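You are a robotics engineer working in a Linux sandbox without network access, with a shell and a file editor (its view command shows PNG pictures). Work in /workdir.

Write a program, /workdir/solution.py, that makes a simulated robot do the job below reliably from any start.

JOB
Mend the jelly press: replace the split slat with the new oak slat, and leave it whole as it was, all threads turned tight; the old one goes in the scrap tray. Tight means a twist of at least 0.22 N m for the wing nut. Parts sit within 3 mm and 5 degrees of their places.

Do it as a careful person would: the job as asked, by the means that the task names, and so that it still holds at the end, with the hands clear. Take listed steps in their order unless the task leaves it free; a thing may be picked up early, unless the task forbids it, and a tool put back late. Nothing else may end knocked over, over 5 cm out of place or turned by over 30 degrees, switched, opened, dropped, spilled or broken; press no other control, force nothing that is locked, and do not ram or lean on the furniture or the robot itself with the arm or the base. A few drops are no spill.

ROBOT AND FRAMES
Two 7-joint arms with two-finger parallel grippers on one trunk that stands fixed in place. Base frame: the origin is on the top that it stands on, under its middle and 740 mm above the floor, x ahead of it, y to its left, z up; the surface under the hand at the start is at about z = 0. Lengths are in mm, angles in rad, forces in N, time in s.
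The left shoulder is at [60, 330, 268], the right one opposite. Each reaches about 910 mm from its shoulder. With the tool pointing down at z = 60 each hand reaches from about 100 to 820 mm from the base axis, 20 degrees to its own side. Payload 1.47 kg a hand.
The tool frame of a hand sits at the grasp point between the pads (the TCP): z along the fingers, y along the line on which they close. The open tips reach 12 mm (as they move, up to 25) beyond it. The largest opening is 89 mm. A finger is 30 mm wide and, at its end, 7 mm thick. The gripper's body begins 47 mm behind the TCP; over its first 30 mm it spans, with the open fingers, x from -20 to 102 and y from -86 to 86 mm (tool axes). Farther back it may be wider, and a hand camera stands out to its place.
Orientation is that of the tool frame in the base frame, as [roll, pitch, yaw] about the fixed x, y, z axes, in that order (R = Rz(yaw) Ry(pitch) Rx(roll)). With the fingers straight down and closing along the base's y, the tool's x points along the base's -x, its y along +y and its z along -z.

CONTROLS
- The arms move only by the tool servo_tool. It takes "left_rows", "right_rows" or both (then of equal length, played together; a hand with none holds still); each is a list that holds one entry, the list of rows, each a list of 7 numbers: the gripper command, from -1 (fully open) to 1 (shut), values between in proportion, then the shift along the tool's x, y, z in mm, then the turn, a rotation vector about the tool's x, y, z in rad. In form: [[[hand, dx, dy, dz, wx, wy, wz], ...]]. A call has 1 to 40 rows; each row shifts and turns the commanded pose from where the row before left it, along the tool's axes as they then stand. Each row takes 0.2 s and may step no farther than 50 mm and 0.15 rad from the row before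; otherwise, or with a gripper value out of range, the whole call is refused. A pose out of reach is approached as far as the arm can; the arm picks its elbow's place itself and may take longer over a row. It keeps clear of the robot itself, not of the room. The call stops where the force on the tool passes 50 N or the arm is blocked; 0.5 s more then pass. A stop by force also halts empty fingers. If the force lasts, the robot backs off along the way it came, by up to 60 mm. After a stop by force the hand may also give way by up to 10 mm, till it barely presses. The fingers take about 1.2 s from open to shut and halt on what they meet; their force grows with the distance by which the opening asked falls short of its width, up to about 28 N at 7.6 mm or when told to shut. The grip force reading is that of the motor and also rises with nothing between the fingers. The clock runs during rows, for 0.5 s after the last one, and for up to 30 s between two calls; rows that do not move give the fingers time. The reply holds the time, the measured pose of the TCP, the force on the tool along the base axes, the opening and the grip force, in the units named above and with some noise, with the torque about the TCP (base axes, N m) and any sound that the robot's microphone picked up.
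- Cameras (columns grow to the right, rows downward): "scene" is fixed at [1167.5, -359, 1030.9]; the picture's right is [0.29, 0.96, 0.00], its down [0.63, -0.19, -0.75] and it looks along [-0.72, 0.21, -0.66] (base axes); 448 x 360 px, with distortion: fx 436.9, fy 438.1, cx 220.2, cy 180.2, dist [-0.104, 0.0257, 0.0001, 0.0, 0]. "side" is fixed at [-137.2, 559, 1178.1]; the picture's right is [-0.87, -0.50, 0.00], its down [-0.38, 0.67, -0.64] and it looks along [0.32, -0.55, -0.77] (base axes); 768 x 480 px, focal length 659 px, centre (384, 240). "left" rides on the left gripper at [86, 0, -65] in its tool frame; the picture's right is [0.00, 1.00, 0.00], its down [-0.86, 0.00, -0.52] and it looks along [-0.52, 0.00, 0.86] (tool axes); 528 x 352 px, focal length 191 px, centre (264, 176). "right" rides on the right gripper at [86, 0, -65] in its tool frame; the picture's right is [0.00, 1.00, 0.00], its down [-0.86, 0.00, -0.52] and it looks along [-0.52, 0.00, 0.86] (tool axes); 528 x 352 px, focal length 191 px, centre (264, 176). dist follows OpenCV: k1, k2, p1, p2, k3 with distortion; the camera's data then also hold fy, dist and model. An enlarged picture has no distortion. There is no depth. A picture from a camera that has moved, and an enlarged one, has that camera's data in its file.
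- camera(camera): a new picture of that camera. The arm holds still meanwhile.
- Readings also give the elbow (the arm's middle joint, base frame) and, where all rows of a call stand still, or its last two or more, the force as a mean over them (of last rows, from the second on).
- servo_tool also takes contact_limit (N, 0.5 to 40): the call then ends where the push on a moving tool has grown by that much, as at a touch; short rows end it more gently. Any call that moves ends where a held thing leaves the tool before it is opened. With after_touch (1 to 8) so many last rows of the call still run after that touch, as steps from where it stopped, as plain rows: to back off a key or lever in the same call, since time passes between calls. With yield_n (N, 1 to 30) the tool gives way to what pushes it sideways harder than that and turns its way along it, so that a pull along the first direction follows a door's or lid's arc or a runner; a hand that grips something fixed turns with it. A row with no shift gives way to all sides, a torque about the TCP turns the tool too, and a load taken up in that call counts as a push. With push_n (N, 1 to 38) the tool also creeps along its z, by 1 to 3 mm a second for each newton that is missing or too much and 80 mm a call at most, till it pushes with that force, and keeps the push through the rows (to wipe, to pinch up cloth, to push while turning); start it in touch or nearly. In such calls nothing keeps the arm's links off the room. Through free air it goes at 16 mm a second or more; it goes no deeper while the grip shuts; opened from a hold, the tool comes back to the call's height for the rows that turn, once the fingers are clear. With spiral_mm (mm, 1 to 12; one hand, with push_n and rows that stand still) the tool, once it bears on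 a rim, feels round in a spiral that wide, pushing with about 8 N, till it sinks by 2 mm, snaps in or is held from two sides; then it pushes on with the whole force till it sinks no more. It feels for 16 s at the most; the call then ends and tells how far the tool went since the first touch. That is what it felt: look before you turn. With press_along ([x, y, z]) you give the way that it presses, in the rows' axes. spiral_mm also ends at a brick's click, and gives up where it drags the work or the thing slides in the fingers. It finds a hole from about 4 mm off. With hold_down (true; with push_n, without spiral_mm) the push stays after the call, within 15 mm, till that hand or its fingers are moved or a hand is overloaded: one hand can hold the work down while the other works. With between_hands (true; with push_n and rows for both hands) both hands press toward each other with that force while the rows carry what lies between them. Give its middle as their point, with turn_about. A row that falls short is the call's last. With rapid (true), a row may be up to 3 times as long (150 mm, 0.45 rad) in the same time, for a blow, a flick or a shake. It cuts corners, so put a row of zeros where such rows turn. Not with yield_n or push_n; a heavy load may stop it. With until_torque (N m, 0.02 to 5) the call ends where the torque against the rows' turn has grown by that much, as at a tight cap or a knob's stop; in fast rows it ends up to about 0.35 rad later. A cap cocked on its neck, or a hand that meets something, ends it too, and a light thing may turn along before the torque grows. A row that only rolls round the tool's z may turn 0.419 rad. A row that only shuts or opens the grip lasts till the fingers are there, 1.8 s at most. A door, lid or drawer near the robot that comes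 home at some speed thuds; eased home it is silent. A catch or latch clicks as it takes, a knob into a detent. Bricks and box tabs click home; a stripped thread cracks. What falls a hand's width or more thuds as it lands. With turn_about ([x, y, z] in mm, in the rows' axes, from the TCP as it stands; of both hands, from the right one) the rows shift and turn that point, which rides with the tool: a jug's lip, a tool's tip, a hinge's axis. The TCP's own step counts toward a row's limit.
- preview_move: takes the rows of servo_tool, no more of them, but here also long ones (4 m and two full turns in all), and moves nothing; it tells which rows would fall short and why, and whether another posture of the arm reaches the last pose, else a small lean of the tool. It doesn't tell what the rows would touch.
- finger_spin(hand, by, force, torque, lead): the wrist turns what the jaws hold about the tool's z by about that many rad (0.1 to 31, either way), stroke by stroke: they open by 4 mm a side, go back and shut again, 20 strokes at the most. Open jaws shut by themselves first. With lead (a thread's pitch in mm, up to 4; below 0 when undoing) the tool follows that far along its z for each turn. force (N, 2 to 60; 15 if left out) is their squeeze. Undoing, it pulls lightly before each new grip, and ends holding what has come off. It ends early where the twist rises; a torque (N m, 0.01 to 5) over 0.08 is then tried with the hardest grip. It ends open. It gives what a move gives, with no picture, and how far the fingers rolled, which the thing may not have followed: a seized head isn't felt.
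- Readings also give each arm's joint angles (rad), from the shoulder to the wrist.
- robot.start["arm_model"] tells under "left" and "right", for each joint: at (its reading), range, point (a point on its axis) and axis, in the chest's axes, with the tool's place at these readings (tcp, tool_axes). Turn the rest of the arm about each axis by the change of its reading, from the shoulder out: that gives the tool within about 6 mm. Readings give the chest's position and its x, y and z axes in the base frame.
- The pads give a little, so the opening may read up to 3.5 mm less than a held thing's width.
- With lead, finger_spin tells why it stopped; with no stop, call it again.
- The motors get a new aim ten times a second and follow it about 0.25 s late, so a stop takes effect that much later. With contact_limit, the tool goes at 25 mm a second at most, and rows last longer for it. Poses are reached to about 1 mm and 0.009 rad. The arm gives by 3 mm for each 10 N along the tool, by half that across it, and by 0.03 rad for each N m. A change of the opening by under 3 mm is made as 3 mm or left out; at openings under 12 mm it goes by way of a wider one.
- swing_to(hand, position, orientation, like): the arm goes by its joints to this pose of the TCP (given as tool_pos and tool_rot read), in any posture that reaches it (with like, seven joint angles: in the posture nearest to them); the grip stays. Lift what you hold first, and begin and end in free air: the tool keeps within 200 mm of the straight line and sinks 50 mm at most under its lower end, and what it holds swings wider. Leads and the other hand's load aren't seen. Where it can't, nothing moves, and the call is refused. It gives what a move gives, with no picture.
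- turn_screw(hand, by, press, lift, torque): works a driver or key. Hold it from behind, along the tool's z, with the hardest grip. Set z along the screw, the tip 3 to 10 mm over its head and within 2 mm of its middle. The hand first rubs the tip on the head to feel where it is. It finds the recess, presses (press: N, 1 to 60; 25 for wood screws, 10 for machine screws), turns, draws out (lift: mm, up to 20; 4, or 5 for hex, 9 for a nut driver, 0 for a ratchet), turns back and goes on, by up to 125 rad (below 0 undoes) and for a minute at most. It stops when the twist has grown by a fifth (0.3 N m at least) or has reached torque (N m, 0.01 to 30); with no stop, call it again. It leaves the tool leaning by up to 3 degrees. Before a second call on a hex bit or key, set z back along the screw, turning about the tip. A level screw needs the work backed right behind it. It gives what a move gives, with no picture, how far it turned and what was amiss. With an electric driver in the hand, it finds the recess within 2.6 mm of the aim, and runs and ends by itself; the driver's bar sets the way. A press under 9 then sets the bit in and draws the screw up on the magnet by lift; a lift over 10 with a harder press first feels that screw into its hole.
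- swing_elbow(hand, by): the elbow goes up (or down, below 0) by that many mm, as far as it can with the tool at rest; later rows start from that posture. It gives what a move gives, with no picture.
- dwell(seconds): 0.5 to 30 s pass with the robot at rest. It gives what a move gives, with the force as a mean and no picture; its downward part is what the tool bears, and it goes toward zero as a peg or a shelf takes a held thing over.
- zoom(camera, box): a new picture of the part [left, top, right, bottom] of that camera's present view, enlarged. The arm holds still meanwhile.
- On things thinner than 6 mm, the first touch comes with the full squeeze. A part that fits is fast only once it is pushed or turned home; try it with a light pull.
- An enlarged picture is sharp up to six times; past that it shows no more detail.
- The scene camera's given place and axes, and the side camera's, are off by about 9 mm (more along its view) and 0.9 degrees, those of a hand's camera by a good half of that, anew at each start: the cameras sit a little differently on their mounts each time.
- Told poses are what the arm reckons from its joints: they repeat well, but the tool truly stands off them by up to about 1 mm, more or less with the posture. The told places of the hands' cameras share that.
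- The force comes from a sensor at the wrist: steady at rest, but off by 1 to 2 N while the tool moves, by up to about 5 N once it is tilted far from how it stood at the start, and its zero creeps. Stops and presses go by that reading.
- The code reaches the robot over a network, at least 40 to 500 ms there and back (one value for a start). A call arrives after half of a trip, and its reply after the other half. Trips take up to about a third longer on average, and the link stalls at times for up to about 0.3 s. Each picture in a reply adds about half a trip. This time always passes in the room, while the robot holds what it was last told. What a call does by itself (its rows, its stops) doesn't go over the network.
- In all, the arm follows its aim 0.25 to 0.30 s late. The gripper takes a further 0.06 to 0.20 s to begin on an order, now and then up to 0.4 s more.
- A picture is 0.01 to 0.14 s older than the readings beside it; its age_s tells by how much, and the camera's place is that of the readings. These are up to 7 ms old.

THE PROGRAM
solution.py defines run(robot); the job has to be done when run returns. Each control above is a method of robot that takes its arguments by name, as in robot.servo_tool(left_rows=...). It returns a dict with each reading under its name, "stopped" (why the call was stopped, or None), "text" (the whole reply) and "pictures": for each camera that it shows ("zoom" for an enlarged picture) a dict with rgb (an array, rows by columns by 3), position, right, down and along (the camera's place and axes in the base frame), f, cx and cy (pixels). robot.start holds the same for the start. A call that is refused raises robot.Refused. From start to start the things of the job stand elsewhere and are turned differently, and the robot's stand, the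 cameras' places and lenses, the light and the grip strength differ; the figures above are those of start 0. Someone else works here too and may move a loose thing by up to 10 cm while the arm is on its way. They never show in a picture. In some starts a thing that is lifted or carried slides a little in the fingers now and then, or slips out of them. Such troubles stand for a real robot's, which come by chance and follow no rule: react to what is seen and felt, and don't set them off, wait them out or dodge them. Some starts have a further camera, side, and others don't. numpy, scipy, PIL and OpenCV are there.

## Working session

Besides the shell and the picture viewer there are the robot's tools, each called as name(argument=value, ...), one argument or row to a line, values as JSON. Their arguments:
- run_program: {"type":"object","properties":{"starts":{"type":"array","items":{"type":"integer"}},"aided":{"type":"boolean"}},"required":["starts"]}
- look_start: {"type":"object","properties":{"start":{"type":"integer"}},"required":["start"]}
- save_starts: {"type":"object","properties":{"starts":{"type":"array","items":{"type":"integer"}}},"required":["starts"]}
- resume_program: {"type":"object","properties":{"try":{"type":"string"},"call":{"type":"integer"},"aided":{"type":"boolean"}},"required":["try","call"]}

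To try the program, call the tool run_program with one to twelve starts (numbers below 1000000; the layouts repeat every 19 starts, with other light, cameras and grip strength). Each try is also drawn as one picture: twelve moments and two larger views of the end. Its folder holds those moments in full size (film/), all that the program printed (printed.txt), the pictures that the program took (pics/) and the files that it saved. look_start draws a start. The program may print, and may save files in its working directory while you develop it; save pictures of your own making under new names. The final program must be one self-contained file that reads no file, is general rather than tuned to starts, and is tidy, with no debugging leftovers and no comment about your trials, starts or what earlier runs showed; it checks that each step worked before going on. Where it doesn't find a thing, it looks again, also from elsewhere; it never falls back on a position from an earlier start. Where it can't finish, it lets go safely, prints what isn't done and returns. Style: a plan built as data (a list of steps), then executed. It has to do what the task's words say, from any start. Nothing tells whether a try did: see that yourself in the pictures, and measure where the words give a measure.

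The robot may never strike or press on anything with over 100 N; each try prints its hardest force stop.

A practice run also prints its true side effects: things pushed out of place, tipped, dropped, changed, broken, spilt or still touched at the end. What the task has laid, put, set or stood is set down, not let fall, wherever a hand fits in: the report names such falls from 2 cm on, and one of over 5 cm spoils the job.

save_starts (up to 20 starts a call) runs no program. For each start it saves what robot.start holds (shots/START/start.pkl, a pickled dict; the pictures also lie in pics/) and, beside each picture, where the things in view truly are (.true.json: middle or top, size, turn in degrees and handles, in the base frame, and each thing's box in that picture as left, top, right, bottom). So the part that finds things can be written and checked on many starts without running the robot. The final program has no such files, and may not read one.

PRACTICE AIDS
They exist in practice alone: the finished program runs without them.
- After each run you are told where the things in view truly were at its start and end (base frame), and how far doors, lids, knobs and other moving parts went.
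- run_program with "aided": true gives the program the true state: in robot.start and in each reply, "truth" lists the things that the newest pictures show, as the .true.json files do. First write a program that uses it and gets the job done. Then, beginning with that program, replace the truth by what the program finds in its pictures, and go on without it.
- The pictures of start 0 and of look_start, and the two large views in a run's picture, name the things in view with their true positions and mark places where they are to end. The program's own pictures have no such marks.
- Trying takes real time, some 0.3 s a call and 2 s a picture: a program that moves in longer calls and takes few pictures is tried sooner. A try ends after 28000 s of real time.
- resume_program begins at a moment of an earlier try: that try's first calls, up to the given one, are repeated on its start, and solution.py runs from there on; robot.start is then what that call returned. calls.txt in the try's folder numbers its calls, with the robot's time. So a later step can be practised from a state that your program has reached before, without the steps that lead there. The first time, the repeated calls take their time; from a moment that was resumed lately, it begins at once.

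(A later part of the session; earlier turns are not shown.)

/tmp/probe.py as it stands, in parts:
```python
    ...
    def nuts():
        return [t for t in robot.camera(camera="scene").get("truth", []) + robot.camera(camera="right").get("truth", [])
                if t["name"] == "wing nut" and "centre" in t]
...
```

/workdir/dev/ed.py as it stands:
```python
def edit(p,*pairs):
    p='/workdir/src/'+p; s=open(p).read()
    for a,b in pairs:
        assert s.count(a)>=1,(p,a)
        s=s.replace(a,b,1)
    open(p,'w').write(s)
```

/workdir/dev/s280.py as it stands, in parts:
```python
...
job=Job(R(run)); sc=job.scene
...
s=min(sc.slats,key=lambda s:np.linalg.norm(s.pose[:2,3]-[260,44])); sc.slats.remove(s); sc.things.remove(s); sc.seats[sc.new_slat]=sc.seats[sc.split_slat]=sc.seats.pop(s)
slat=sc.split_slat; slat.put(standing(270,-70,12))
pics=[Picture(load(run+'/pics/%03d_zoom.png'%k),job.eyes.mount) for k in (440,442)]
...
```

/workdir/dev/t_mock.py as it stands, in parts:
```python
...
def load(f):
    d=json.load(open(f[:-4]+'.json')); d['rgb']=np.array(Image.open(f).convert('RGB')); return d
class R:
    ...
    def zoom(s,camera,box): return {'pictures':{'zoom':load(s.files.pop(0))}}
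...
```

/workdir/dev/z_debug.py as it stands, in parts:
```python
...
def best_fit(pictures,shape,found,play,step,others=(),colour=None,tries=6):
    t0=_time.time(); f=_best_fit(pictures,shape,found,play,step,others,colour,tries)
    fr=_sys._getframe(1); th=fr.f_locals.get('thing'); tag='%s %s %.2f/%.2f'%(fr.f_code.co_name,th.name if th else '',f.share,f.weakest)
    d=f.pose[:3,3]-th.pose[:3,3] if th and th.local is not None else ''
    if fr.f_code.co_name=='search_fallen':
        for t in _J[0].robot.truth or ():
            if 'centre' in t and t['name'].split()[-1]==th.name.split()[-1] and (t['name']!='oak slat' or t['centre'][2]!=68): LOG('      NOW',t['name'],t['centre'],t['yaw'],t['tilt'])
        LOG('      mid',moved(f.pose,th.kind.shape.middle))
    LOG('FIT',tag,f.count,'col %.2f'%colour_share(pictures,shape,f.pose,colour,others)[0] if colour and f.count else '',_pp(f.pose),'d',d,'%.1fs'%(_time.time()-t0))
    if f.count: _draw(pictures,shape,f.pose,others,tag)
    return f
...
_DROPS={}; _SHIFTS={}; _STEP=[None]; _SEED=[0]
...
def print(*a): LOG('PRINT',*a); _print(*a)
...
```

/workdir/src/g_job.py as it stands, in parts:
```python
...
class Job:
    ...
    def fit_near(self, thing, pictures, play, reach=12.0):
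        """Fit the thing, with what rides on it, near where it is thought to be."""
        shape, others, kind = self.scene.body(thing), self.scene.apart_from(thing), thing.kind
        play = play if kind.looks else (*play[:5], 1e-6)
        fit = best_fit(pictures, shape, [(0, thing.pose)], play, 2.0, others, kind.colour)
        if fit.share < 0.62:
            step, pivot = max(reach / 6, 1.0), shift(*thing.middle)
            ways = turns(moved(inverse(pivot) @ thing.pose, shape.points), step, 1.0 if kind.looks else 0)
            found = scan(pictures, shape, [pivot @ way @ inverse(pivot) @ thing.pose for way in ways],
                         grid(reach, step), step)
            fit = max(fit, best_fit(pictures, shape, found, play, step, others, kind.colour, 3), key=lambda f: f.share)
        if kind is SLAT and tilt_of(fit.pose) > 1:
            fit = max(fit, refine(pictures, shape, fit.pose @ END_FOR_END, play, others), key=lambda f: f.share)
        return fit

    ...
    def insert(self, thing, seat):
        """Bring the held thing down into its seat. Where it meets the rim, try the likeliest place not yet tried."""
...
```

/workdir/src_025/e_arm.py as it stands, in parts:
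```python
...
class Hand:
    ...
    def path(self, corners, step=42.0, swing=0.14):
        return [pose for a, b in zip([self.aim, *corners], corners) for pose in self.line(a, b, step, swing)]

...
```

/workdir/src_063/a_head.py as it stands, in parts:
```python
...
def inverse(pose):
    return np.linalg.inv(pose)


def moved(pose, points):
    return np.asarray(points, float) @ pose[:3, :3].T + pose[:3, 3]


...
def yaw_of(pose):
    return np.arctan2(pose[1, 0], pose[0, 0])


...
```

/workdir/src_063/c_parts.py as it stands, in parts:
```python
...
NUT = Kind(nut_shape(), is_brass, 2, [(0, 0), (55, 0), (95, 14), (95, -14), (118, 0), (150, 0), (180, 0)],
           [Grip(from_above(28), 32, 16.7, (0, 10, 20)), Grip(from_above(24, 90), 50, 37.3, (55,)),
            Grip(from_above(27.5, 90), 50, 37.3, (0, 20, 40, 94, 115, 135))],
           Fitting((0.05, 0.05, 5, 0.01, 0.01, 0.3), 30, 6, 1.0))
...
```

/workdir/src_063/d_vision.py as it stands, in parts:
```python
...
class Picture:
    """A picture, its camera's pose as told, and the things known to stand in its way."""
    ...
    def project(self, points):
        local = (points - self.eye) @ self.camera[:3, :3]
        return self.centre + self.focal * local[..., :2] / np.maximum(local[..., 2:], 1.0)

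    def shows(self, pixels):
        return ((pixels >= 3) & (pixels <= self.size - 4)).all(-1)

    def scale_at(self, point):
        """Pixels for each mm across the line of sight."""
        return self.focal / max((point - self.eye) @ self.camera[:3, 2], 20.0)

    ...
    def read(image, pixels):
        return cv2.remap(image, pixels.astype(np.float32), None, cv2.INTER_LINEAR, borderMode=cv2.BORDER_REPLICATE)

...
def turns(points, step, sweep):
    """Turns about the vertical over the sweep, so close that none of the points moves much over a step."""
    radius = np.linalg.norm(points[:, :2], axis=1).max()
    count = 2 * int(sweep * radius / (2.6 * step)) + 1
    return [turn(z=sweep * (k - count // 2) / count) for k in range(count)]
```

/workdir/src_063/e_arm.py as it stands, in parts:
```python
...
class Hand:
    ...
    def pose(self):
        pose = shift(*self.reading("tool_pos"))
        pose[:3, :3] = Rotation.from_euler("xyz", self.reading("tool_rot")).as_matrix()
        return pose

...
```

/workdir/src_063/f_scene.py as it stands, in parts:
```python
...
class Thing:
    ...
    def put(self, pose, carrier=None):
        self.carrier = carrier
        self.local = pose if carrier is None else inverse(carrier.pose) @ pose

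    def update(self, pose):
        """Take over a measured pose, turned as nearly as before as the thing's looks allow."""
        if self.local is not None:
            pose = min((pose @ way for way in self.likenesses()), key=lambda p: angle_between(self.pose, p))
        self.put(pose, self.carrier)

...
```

```bash
cd /workdir && cp clean_063.py solution.py; grep -v '   t[0-9]\|preview' runs/064_start280/log.txt | cut -c1-170 | head -70
```

```text
   0 === STEP 0 setup
   6 FIT fit_near scrap tray 0.75/0.72 588 col 0.90 [ 379.66 -144.76   11.9 ] y-4.68 t0.18 d [ 0.32  0.02 -0.1 ] 0.1s
   8 FIT fit_near split slat 0.22/0.13 132 col 0.44 [270.08 -69.73  12.01] y7.84 t0.02 d [0.08 0.27 0.01] 0.1s
   8 FIT fit_near split slat 0.35/0.17 56 col 0.55 [283.92 -58.01  12.08] y-12.86 t0.06 d [13.92 11.99  0.08] 0.1s
  12       mid [246.12 -56.48  18.48]
  12 FIT search_fallen split slat 0.67/0.51 306 col 0.92 [206.71 -49.62  18.57] y80.11 t90.14 d [-63.29  20.38   6.57] 1.2s
  16       mid [246.86 -56.85  16.38]
  16 FIT search_fallen split slat 0.86/0.69 303 col 0.93 [286.3  -63.52  16.41] y-99.60 t90.03 d [16.3   6.48  4.41] 1.3s
  18 FIT fit_near press 0.66/0.61 1457 col 0.62 [306.12  52.2   12.13] y-81.62 t0.11 d [0.11 0.72 0.13] 0.1s
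  20 FIT fit_near scrap tray 0.70/0.59 294 col 0.91 [ 379.63 -144.49   11.89] y-4.68 t0.17 d [-0.04  0.28 -0.01] 0.0s
  22 FIT fit_near slat holder 0.79/0.72 110 col 1.00 [ 272.87 -215.6    11.81] y91.47 t0.08 d [ 0.1   0.39 -0.19] 0.0s
  24 FIT fit_near new slat 0.84/0.79 125 col 1.00 [ 272.83 -215.54   12.22] y-88.48 t0.10 d [0.06 0.45 0.22] 0.0s
  26 FIT fit_near yoke 0.74/0.73 453 col 0.45 [260.84 213.09  11.87] y-111.58 t0.04 d [-0.16  1.09 -0.13] 0.0s
  28 FIT fit_near collar 0.90/0.87 333 col 0.87 [ 348.63 -408.75    0.31] y0.00 t0.07 d [-0.37  1.25  0.31] 0.0s
  30 FIT fit_near hoop 0.84/0.80 212 col 0.88 [ 232.34 -473.01    0.33] y-0.00 t0.04 d [0.34 0.99 0.33] 0.0s
  32 FIT fit_near first wing nut 0.76/0.69 172 col 0.93 [392.8  169.07  11.84] y96.46 t0.05 d [-0.2   1.07 -0.16] 0.0s
  34 FIT fit_near second wing nut 0.18/0.16 160 col 0.45 [230.83 -99.04  12.01] y-120.62 t0.01 d [-1.17  0.96  0.01] 0.0s
  34 FIT fit_near second wing nut 0.46/0.37 158 col 0.60 [232.14 -86.2   11.88] y-138.54 t0.02 d [ 0.14 13.8  -0.12] 0.1s
  34 === STEP 1 lay the split slat in the scrap tray
  39 FIT fit_near second wing nut 0.53/0.45 154 col 0.79 [232.21 -86.36  11.85] y-140.34 t0.01 d [ 0.06 -0.15 -0.15] 0.1s
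  39 FIT fit_near second wing nut 0.53/0.45 154 col 0.79 [232.21 -86.36  11.85] y-140.34 t0.01 d [ 0.06 -0.15 -0.15] 0.1s
  43 PRINT second wing nut: the fingers met something beside the second wing nut
  46 FIT fit_near second wing nut 0.42/0.33 160 col 0.57 [231.15 -86.05  11.67] y-138.68 t0.04 d [-1.06  0.31 -0.18] 0.1s
  46 FIT fit_near second wing nut 0.48/0.43 160 col 0.62 [231.17 -86.04  11.69] y-116.12 t0.02 d [-1.03  0.32 -0.16] 0.1s
  48 FIT fit_near press 0.65/0.62 1458 col 0.63 [306.18  52.54  12.1 ] y-81.66 t0.13 d [ 0.06  0.34 -0.03] 0.2s
  50 FIT fit_near scrap tray 0.72/0.62 294 col 0.89 [ 379.19 -144.77   11.95] y-4.69 t0.18 d [-0.44 -0.29  0.06] 0.1s
  52 FIT fit_near slat holder 0.84/0.79 113 col 1.00 [ 272.89 -215.65   12.18] y91.50 t0.12 d [ 0.02 -0.05  0.37] 0.0s
  54 FIT fit_near new slat 0.87/0.85 125 col 1.00 [ 272.83 -215.48   12.35] y-88.53 t0.12 d [-0.    0.05  0.13] 0.0s
  56 FIT fit_near split slat 0.88/0.75 139 col 0.80 [286.28 -63.04  16.75] y79.86 t90.01 d [-0.02  0.48  0.35] 0.0s
  58 FIT fit_near yoke 0.75/0.71 454 col 0.46 [260.77 213.09  11.94] y-111.57 t0.08 d [-0.07 -0.01  0.07] 0.0s
  60 FIT fit_near collar 0.92/0.88 333 col 0.88 [ 348.89 -408.75    0.51] y0.00 t0.12 d [ 0.25 -0.01  0.19] 0.1s
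  62 FIT fit_near hoop 0.82/0.77 212 col 0.85 [ 232.2  -473.07    0.26] y-0.00 t0.09 d [-0.14 -0.07 -0.07] 0.0s
  64 FIT fit_near first wing nut 0.73/0.64 173 col 0.94 [392.89 168.87  11.69] y96.66 t0.08 d [ 0.09 -0.2  -0.15] 0.0s
  74 FIT fit_near second wing nut 0.00/0.00 0  [0. 0. 0.] y0.00 t0.00 d [-258.67  133.67  -11.69] 0.0s
  74 FIT fit_near second wing nut 0.00/0.00 0  [0. 0. 0.] y0.00 t0.00 d [-258.67  133.67  -11.69] 0.1s
  78       mid [235.07 -91.41  24.45]
  78 FIT search_fallen second wing nut 0.59/0.54 348 col 0.79 [235.13 -91.43  13.45] y-87.74 t0.31 d [-23.55  42.25   1.76] 1.4s
  82       mid [234.9  -91.38  23.61]
  82 FIT search_fallen second wing nut 0.88/0.83 367 col 0.78 [235.01 -91.37  12.61] y-86.87 t0.56 d [-23.66  42.3    0.92] 1.6s
  86 FIT fit_near second wing nut 0.88/0.82 147 col 0.84 [235.02 -92.    11.3 ] y-86.71 t0.13 d [ 0.09 -0.61 -0.7 ] 0.1s
  93 FIT measure_held second wing nut 0.86/0.76 149  [ 257.82 -123.98  112.49] y-86.32 t0.45 d [-0.03 -0.    0.2 ] 0.1s
 101 FIT fit_near second wing nut 0.92/0.89 168 col 0.77 [ 257.39 -122.81   11.42] y-86.67 t0.09 d [-0.21  0.83 -0.58] 0.0s
 106 FIT fit_near split slat 0.87/0.78 111 col 0.95 [286.51 -63.73  16.35] y79.85 t89.90 d [ 0.23 -0.69 -0.4 ] 0.0s
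 114 FIT measure_held split slat 0.70/0.51 105  [ 449.45 -460.6    60.67] y139.55 t90.09 d [-0.06 -0.1  -0.33] 0.1s
 122 FIT fit_near split slat 0.87/0.76 111 col 0.98 [ 450.21 -460.52    4.26] y139.98 t89.84 d [0.08 0.06 0.26] 0.0s
 126 FIT fit_near split slat 0.86/0.71 109 col 1.00 [ 450.59 -460.39    4.32] y140.02 t89.11 d [0.38 0.13 0.06] 0.0s
 136 FIT measure_held split slat 0.69/0.65 85  [ 422.68 -455.33   56.78] y168.91 t1.23 d [-0.25 -1.11  1.02] 0.1s
 144 FIT fit_near split slat 0.81/0.79 113 col 1.00 [ 422.64 -454.03    0.19] y168.49 t0.09 d [-0.5   1.01  0.19] 0.1s
 149 FIT fit_near split slat 0.88/0.86 170 col 0.99 [ 422.56 -452.71    0.17] y170.60 t0.10 d [-0.08  1.31  0.17] 0.0s
 155 FIT fit_near scrap tray 0.67/0.61 282 col 0.89 [ 379.42 -144.71   12.23] y-4.68 t0.18 d [0.23 0.06 0.23] 0.1s
 156 FIT measure_held split slat 0.78/0.75 88  [ 381.22 -145.03  142.6 ] y-81.55 t0.37 d [ 0.11 -0.44 -0.46] 0.0s
 168 FIT fit_near scrap tray 0.75/0.68 583 col 0.87 [ 379.57 -144.69   11.93] y-4.72 t0.27 d [ 0.15  0.02 -0.07] 0.1s
 168 === STEP 2 put in the new slat
 173 FIT fit_near new slat 0.90/0.81 114 col 1.00 [ 272.92 -215.54   12.68] y-88.40 t0.05 d [ 0.1  -0.05  0.68] 0.0s
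 181 FIT fit_near press 0.68/0.67 1213 col 0.64 [306.06  52.36  12.29] y-81.32 t0.08 d [-0.12 -0.18  0.19] 0.1s
 182 FIT measure_held new slat 0.83/0.64 88  [261.47  46.04 118.44] y-81.62 t0.64 d [-0.05 -0.15 -0.33] 0.0s
 192 FIT fit_near new slat 0.70/0.47 95 col 0.92 [260.3   45.45  28.68] y-81.78 t0.68 d [-0.28  0.06  0.39] 0.1s
 192 === STEP 3 put the hoop back
 197 FIT fit_near hoop 0.94/0.91 198 col 1.00 [ 231.89 -473.33    0.41] y-0.00 t0.02 d [-0.31 -0.25  0.41] 0.0s
 207 FIT fit_near press 0.66/0.60 837 col 0.87 [306.42  52.28  12.04] y-81.48 t0.05 d [ 0.36 -0.08 -0.25] 0.1s
 208 FIT measure_held hoop 0.86/0.83 164  [305.46  52.98 129.26] y-81.48 t0.40 d [-0.5   1.14 -0.26] 0.1s
 218 FIT fit_near hoop 0.91/0.88 202 col 0.95 [306.57  52.52  96.5 ] y-81.60 t0.03 d [0.13 0.3  0.46] 0.0s
 218 === STEP 4 put the collar back
 223 FIT fit_near collar 0.83/0.79 319 col 0.85 [ 348.56 -408.93    0.66] y0.00 t0.06 d [-0.32 -0.18  0.66] 0.1s
 234 FIT fit_near press 0.63/0.55 641 col 0.87 [306.42  52.34  12.06] y-81.44 t0.05 d [0.   0.06 0.02] 0.1s
 235 FIT measure_held collar 0.89/0.86 234  [306.23  53.86 126.24] y-81.50 t2.51 d [-0.07  1.3  -7.07] 0.1s
 245 FIT fit_near collar 0.86/0.82 325 col 0.76 [307.22  52.67 106.36] y-81.54 t0.03 d [0.77 0.4  0.3 ] 0.1s
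 245 === STEP 5 put the yoke back
 250 FIT fit_near yoke 0.79/0.76 462 col 0.69 [260.54 213.12  12.42] y-111.49 t0.04 d [-0.23  0.03  0.42] 0.0s
 259 FIT fit_near press 0.68/0.66 534 col 0.70 [306.2   52.53  11.8 ] y-81.78 t0.06 d [-0.22  0.19 -0.26] 0.1s
```

View /workdir/runs/064_start280/film.png

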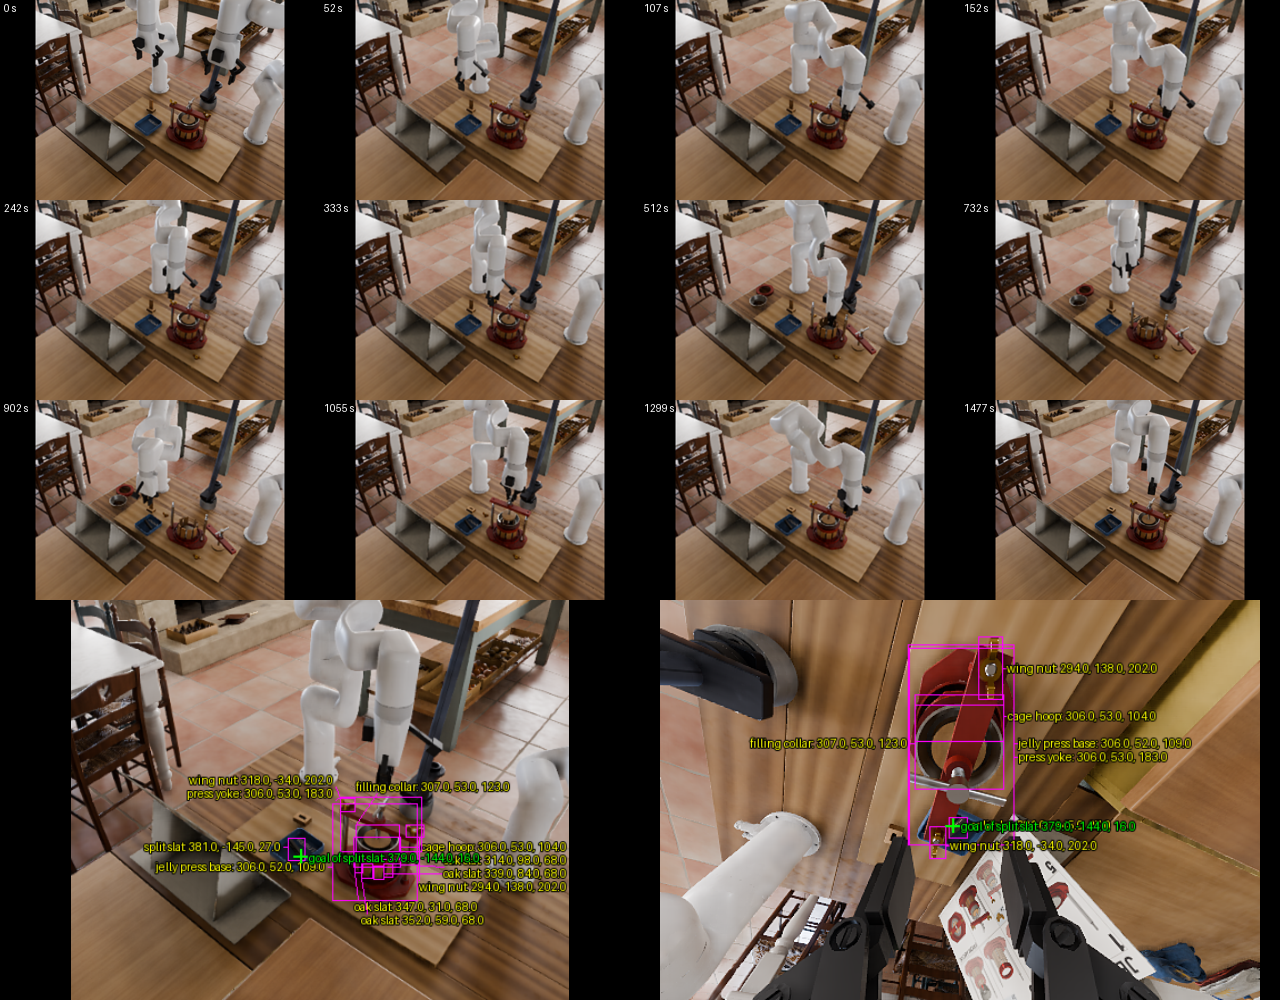

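```bash
cd /workdir && python - <<'EOF'
import cv2,numpy as np
ims=[cv2.imread('runs/064_start280/fit_%04d_0.jpg'%k) for k in (34,39,46,82)]
ims=[cv2.resize(i,(640,427)) for i in ims]
cv2.imwrite('/tmp/m.png',np.vstack([np.hstack(ims[:2]),np.hstack(ims[2:])]))
EOF
sed -n '/^  39 /,/^  74 /p' runs/064_start280/log.txt | grep '   t[0-9]' | cut -c1-220 | sed -n '1,6p;16,30p'; grep -n "def turns" -A8 src/*.py
```

```text
  40    t669 n1 g0.28 [225.9 -91.9  64.2] J [ 0.83 -0.37  0.19  3.02  0.05  0.33  0.27] F [0.0, 0.2, 0.3] Tz 0.0 w 31.9   
  41    t670 n1 g0.28 [227.3 -90.4  63.2] J [ 0.81 -0.36  0.21  3.01  0.04  0.32  0.29] F [-0.1, 0.1, 0.3] Tz -0.01 w 31.9   
  42    t672 n8 g0.28 [228.9 -88.5  55.2] J [ 0.8  -0.3   0.22  3.    0.02  0.27  0.3 ] F [-0.2, 0.2, 0.5] Tz 0.0 w 31.9 {'contact_limit': 5} stopped in row 6 (right hand): the force on the tool changed by as much as was
  43    t672 n1 g0.28 [226.6 -91.8  63.4] J [ 0.83 -0.36  0.19  3.02  0.05  0.31  0.28] F [0.0, 0.0, 0.3] Tz 0.0 w 31.9   
  44    t675 n7 g0.28 [227.2 -92.2 329.4] J [ 0.84 -0.81  0.1   2.45  0.04  1.32  0.21] F [0.0, 0.1, 0.1] Tz 0.0 w 31.9   
  45    t677 n6 g0.28 [232.6 -88.  299.1] J [ 0.9  -0.63  0.03  2.39  0.02  1.38 -0.03] F [-0.1, 0.1, 0.1] Tz 0.0 w 31.9   
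  65    t710 n1 g1.00 [393.5 167.7 299.7] J [ 0.81  0.46  0.24  1.24 -0.1   1.46  0.05] F [-0.5, -0.1, 0.4] Tz -0.01 w 0.0   
  66    t714 n15 g1.00 [231.2 -87.1 136.3] J [ 0.8  -0.47  0.16  2.76  0.1   0.85 -0.17] F [-0.1, 0.1, 0.4] Tz 0.01 w 0.0   
  67    t717 n14 g1.00 [231.5 -86.4  68.3] J [ 0.79 -0.26  0.19  2.84  0.1   0.56 -0.16] F [-0.5, -0.1, 0.3] Tz 0.01 w 0.0 {'contact_limit': 8}  
  68    t720 n24 g1.00 [231.1 -86.7  58.2] J [ 0.78 -0.23  0.19  2.85  0.09  0.52 -0.16] F [0.0, 0.0, 1.1] Tz 0.0 w 0.0 {'contact_limit': 2} stopped in row 12 (right hand): the force on the tool changed by as much as was
  69    t722 n13 g1.00 [231.1 -86.6  58.2] J [ 0.78 -0.23  0.19  2.85  0.09  0.52 -0.16] F [-0.1, 0.0, 0.8] Tz 0.01 w 0.0 {'contact_limit': 2} stopped in row 2 (right hand): the force on the tool changed by as much as wa
  70    t726 n19 g1.00 [ 258.3 -134.8   49.4] J [ 0.7  -0.26  0.09  2.92  0.05  0.48 -0.31] F [-0.2, -0.1, 0.4] Tz 0.0 w 0.0 {'push_n': 3}  
  71    t727 n1 g1.00 [ 258.3 -134.8   89.3] J [ 0.7  -0.42  0.09  2.89  0.06  0.67 -0.31] F [0.1, 0.3, 0.6] Tz 0.0 w 0.0   
  72    t729 n1 g0.28 [ 258.3 -134.9   89. ] J [ 0.7  -0.41  0.09  2.89  0.06  0.67 -0.31] F [-0.1, 0.0, 0.4] Tz 0.0 w 31.9   
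  73    t732 n11 g0.28 [ 259.2 -134.1  300.5] J [ 0.62 -0.7   0.11  2.43  0.07  1.41 -0.08] F [0.0, 0.0, 0.4] Tz 0.01 w 31.9   
src/d_vision.py:257:def turns(points, step, sweep):
src/d_vision.py-258-    """Turns about the vertical over the sweep, so close that none of the points moves much over a step."""
src/d_vision.py-259-    radius = np.linalg.norm(points[:, :2], axis=1).max()
src/d_vision.py-260-    count = 2 * int(sweep * radius / (2.6 * step)) + 1
src/d_vision.py-261-    return [turn(z=sweep * (k - count // 2) / count) for k in range(count)]
src/d_vision.py-262-
src/d_vision.py-263-
```

View /tmp/m.png

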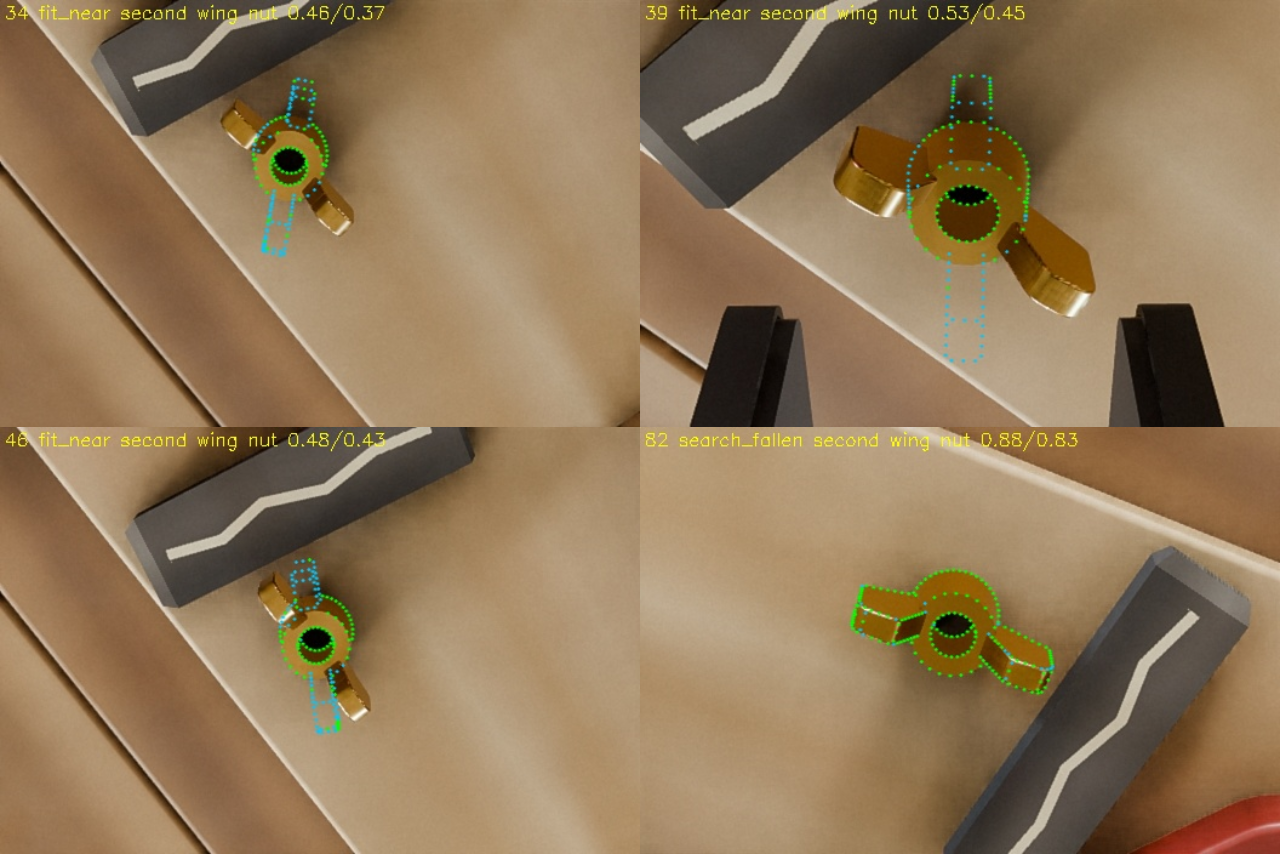

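```bash
cd /workdir && cat > /tmp/e2.py <<'EOF'
import sys; sys.path.insert(0,'dev')
from ed import edit
edit('g_job.py',
('''            ways = turns(moved(inverse(pivot) @ thing.pose, shape.points), step, 1.0 if kind.looks else 0)
''','''            sweep = np.pi if kind is NUT else 1.0 * bool(kind.looks)
            ways = turns(moved(inverse(pivot) @ thing.pose, shape.points), step, sweep)
'''))
EOF
python /tmp/e2.py && ./build.sh && python dev/lint.py
cat > /tmp/s4.py <<'EOF'
exec(open('dev/s280.py').read().split("slat=sc.split_slat")[0])
nut=sc.nuts[1]; sc.split_slat.put(None)
fs=sorted(glob.glob('runs/064_start280/pics/*zoom.png')); 
for f in fs:
    p=Picture(load(f),job.eyes.mount); 
    if p.shows(p.project(np.array([[232,-88,20.]]))).all() and p.scale_at(np.array([232,-88,20.]))>3:
        t=time.time(); r=job.fit_near(nut,[p],nut.play); print(f,'%.2f/%.2f'%(r.share,r.weakest),np.round(r.pose[:3,3]),round(np.degrees(yaw_of(r.pose))),'%.1fs'%(time.time()-t))
EOF
python /tmp/s4.py | head -12
cat > /tmp/m.py <<'EOF'
_DROPS.update({9:None,10:None})
_plan1=_plan
def _plan(job): return _plan1(job)[:11]
EOF
./build.sh dev/z_debug.py /tmp/m.py
```

```text
runs/064_start280/pics/373_zoom.png 0.74/0.63 [232. -86.  12.] -80 0.2s
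runs/064_start280/pics/382_zoom.png 0.72/0.62 [232. -87.  12.] -80 0.2s
runs/064_start280/pics/389_zoom.png 0.82/0.76 [233. -86.  12.] -80 0.2s
runs/064_start280/pics/391_zoom.png 0.80/0.70 [232. -86.  12.] -80 0.2s
runs/064_start280/pics/410_zoom.png 0.76/0.68 [232. -86.  12.] -80 0.2s
runs/064_start280/pics/415_zoom.png 0.81/0.77 [232. -86.  12.] -80 0.5s
runs/064_start280/pics/422_zoom.png 0.20/0.17 [229. -89.  12.] -120 0.3s
runs/064_start280/pics/432_zoom.png 0.77/0.68 [231. -86.  12.] -88 0.2s
runs/064_start280/pics/452_zoom.png 0.78/0.70 [234. -91.  12.] -87 0.2s
runs/064_start280/pics/458_zoom.png 0.85/0.83 [235. -91.  12.] -87 0.2s
runs/064_start280/pics/460_zoom.png 0.85/0.77 [235. -92.  12.] -87 0.2s
runs/064_start280/pics/464_zoom.png 0.88/0.82 [235. -92.  11.] -87 0.2s
```

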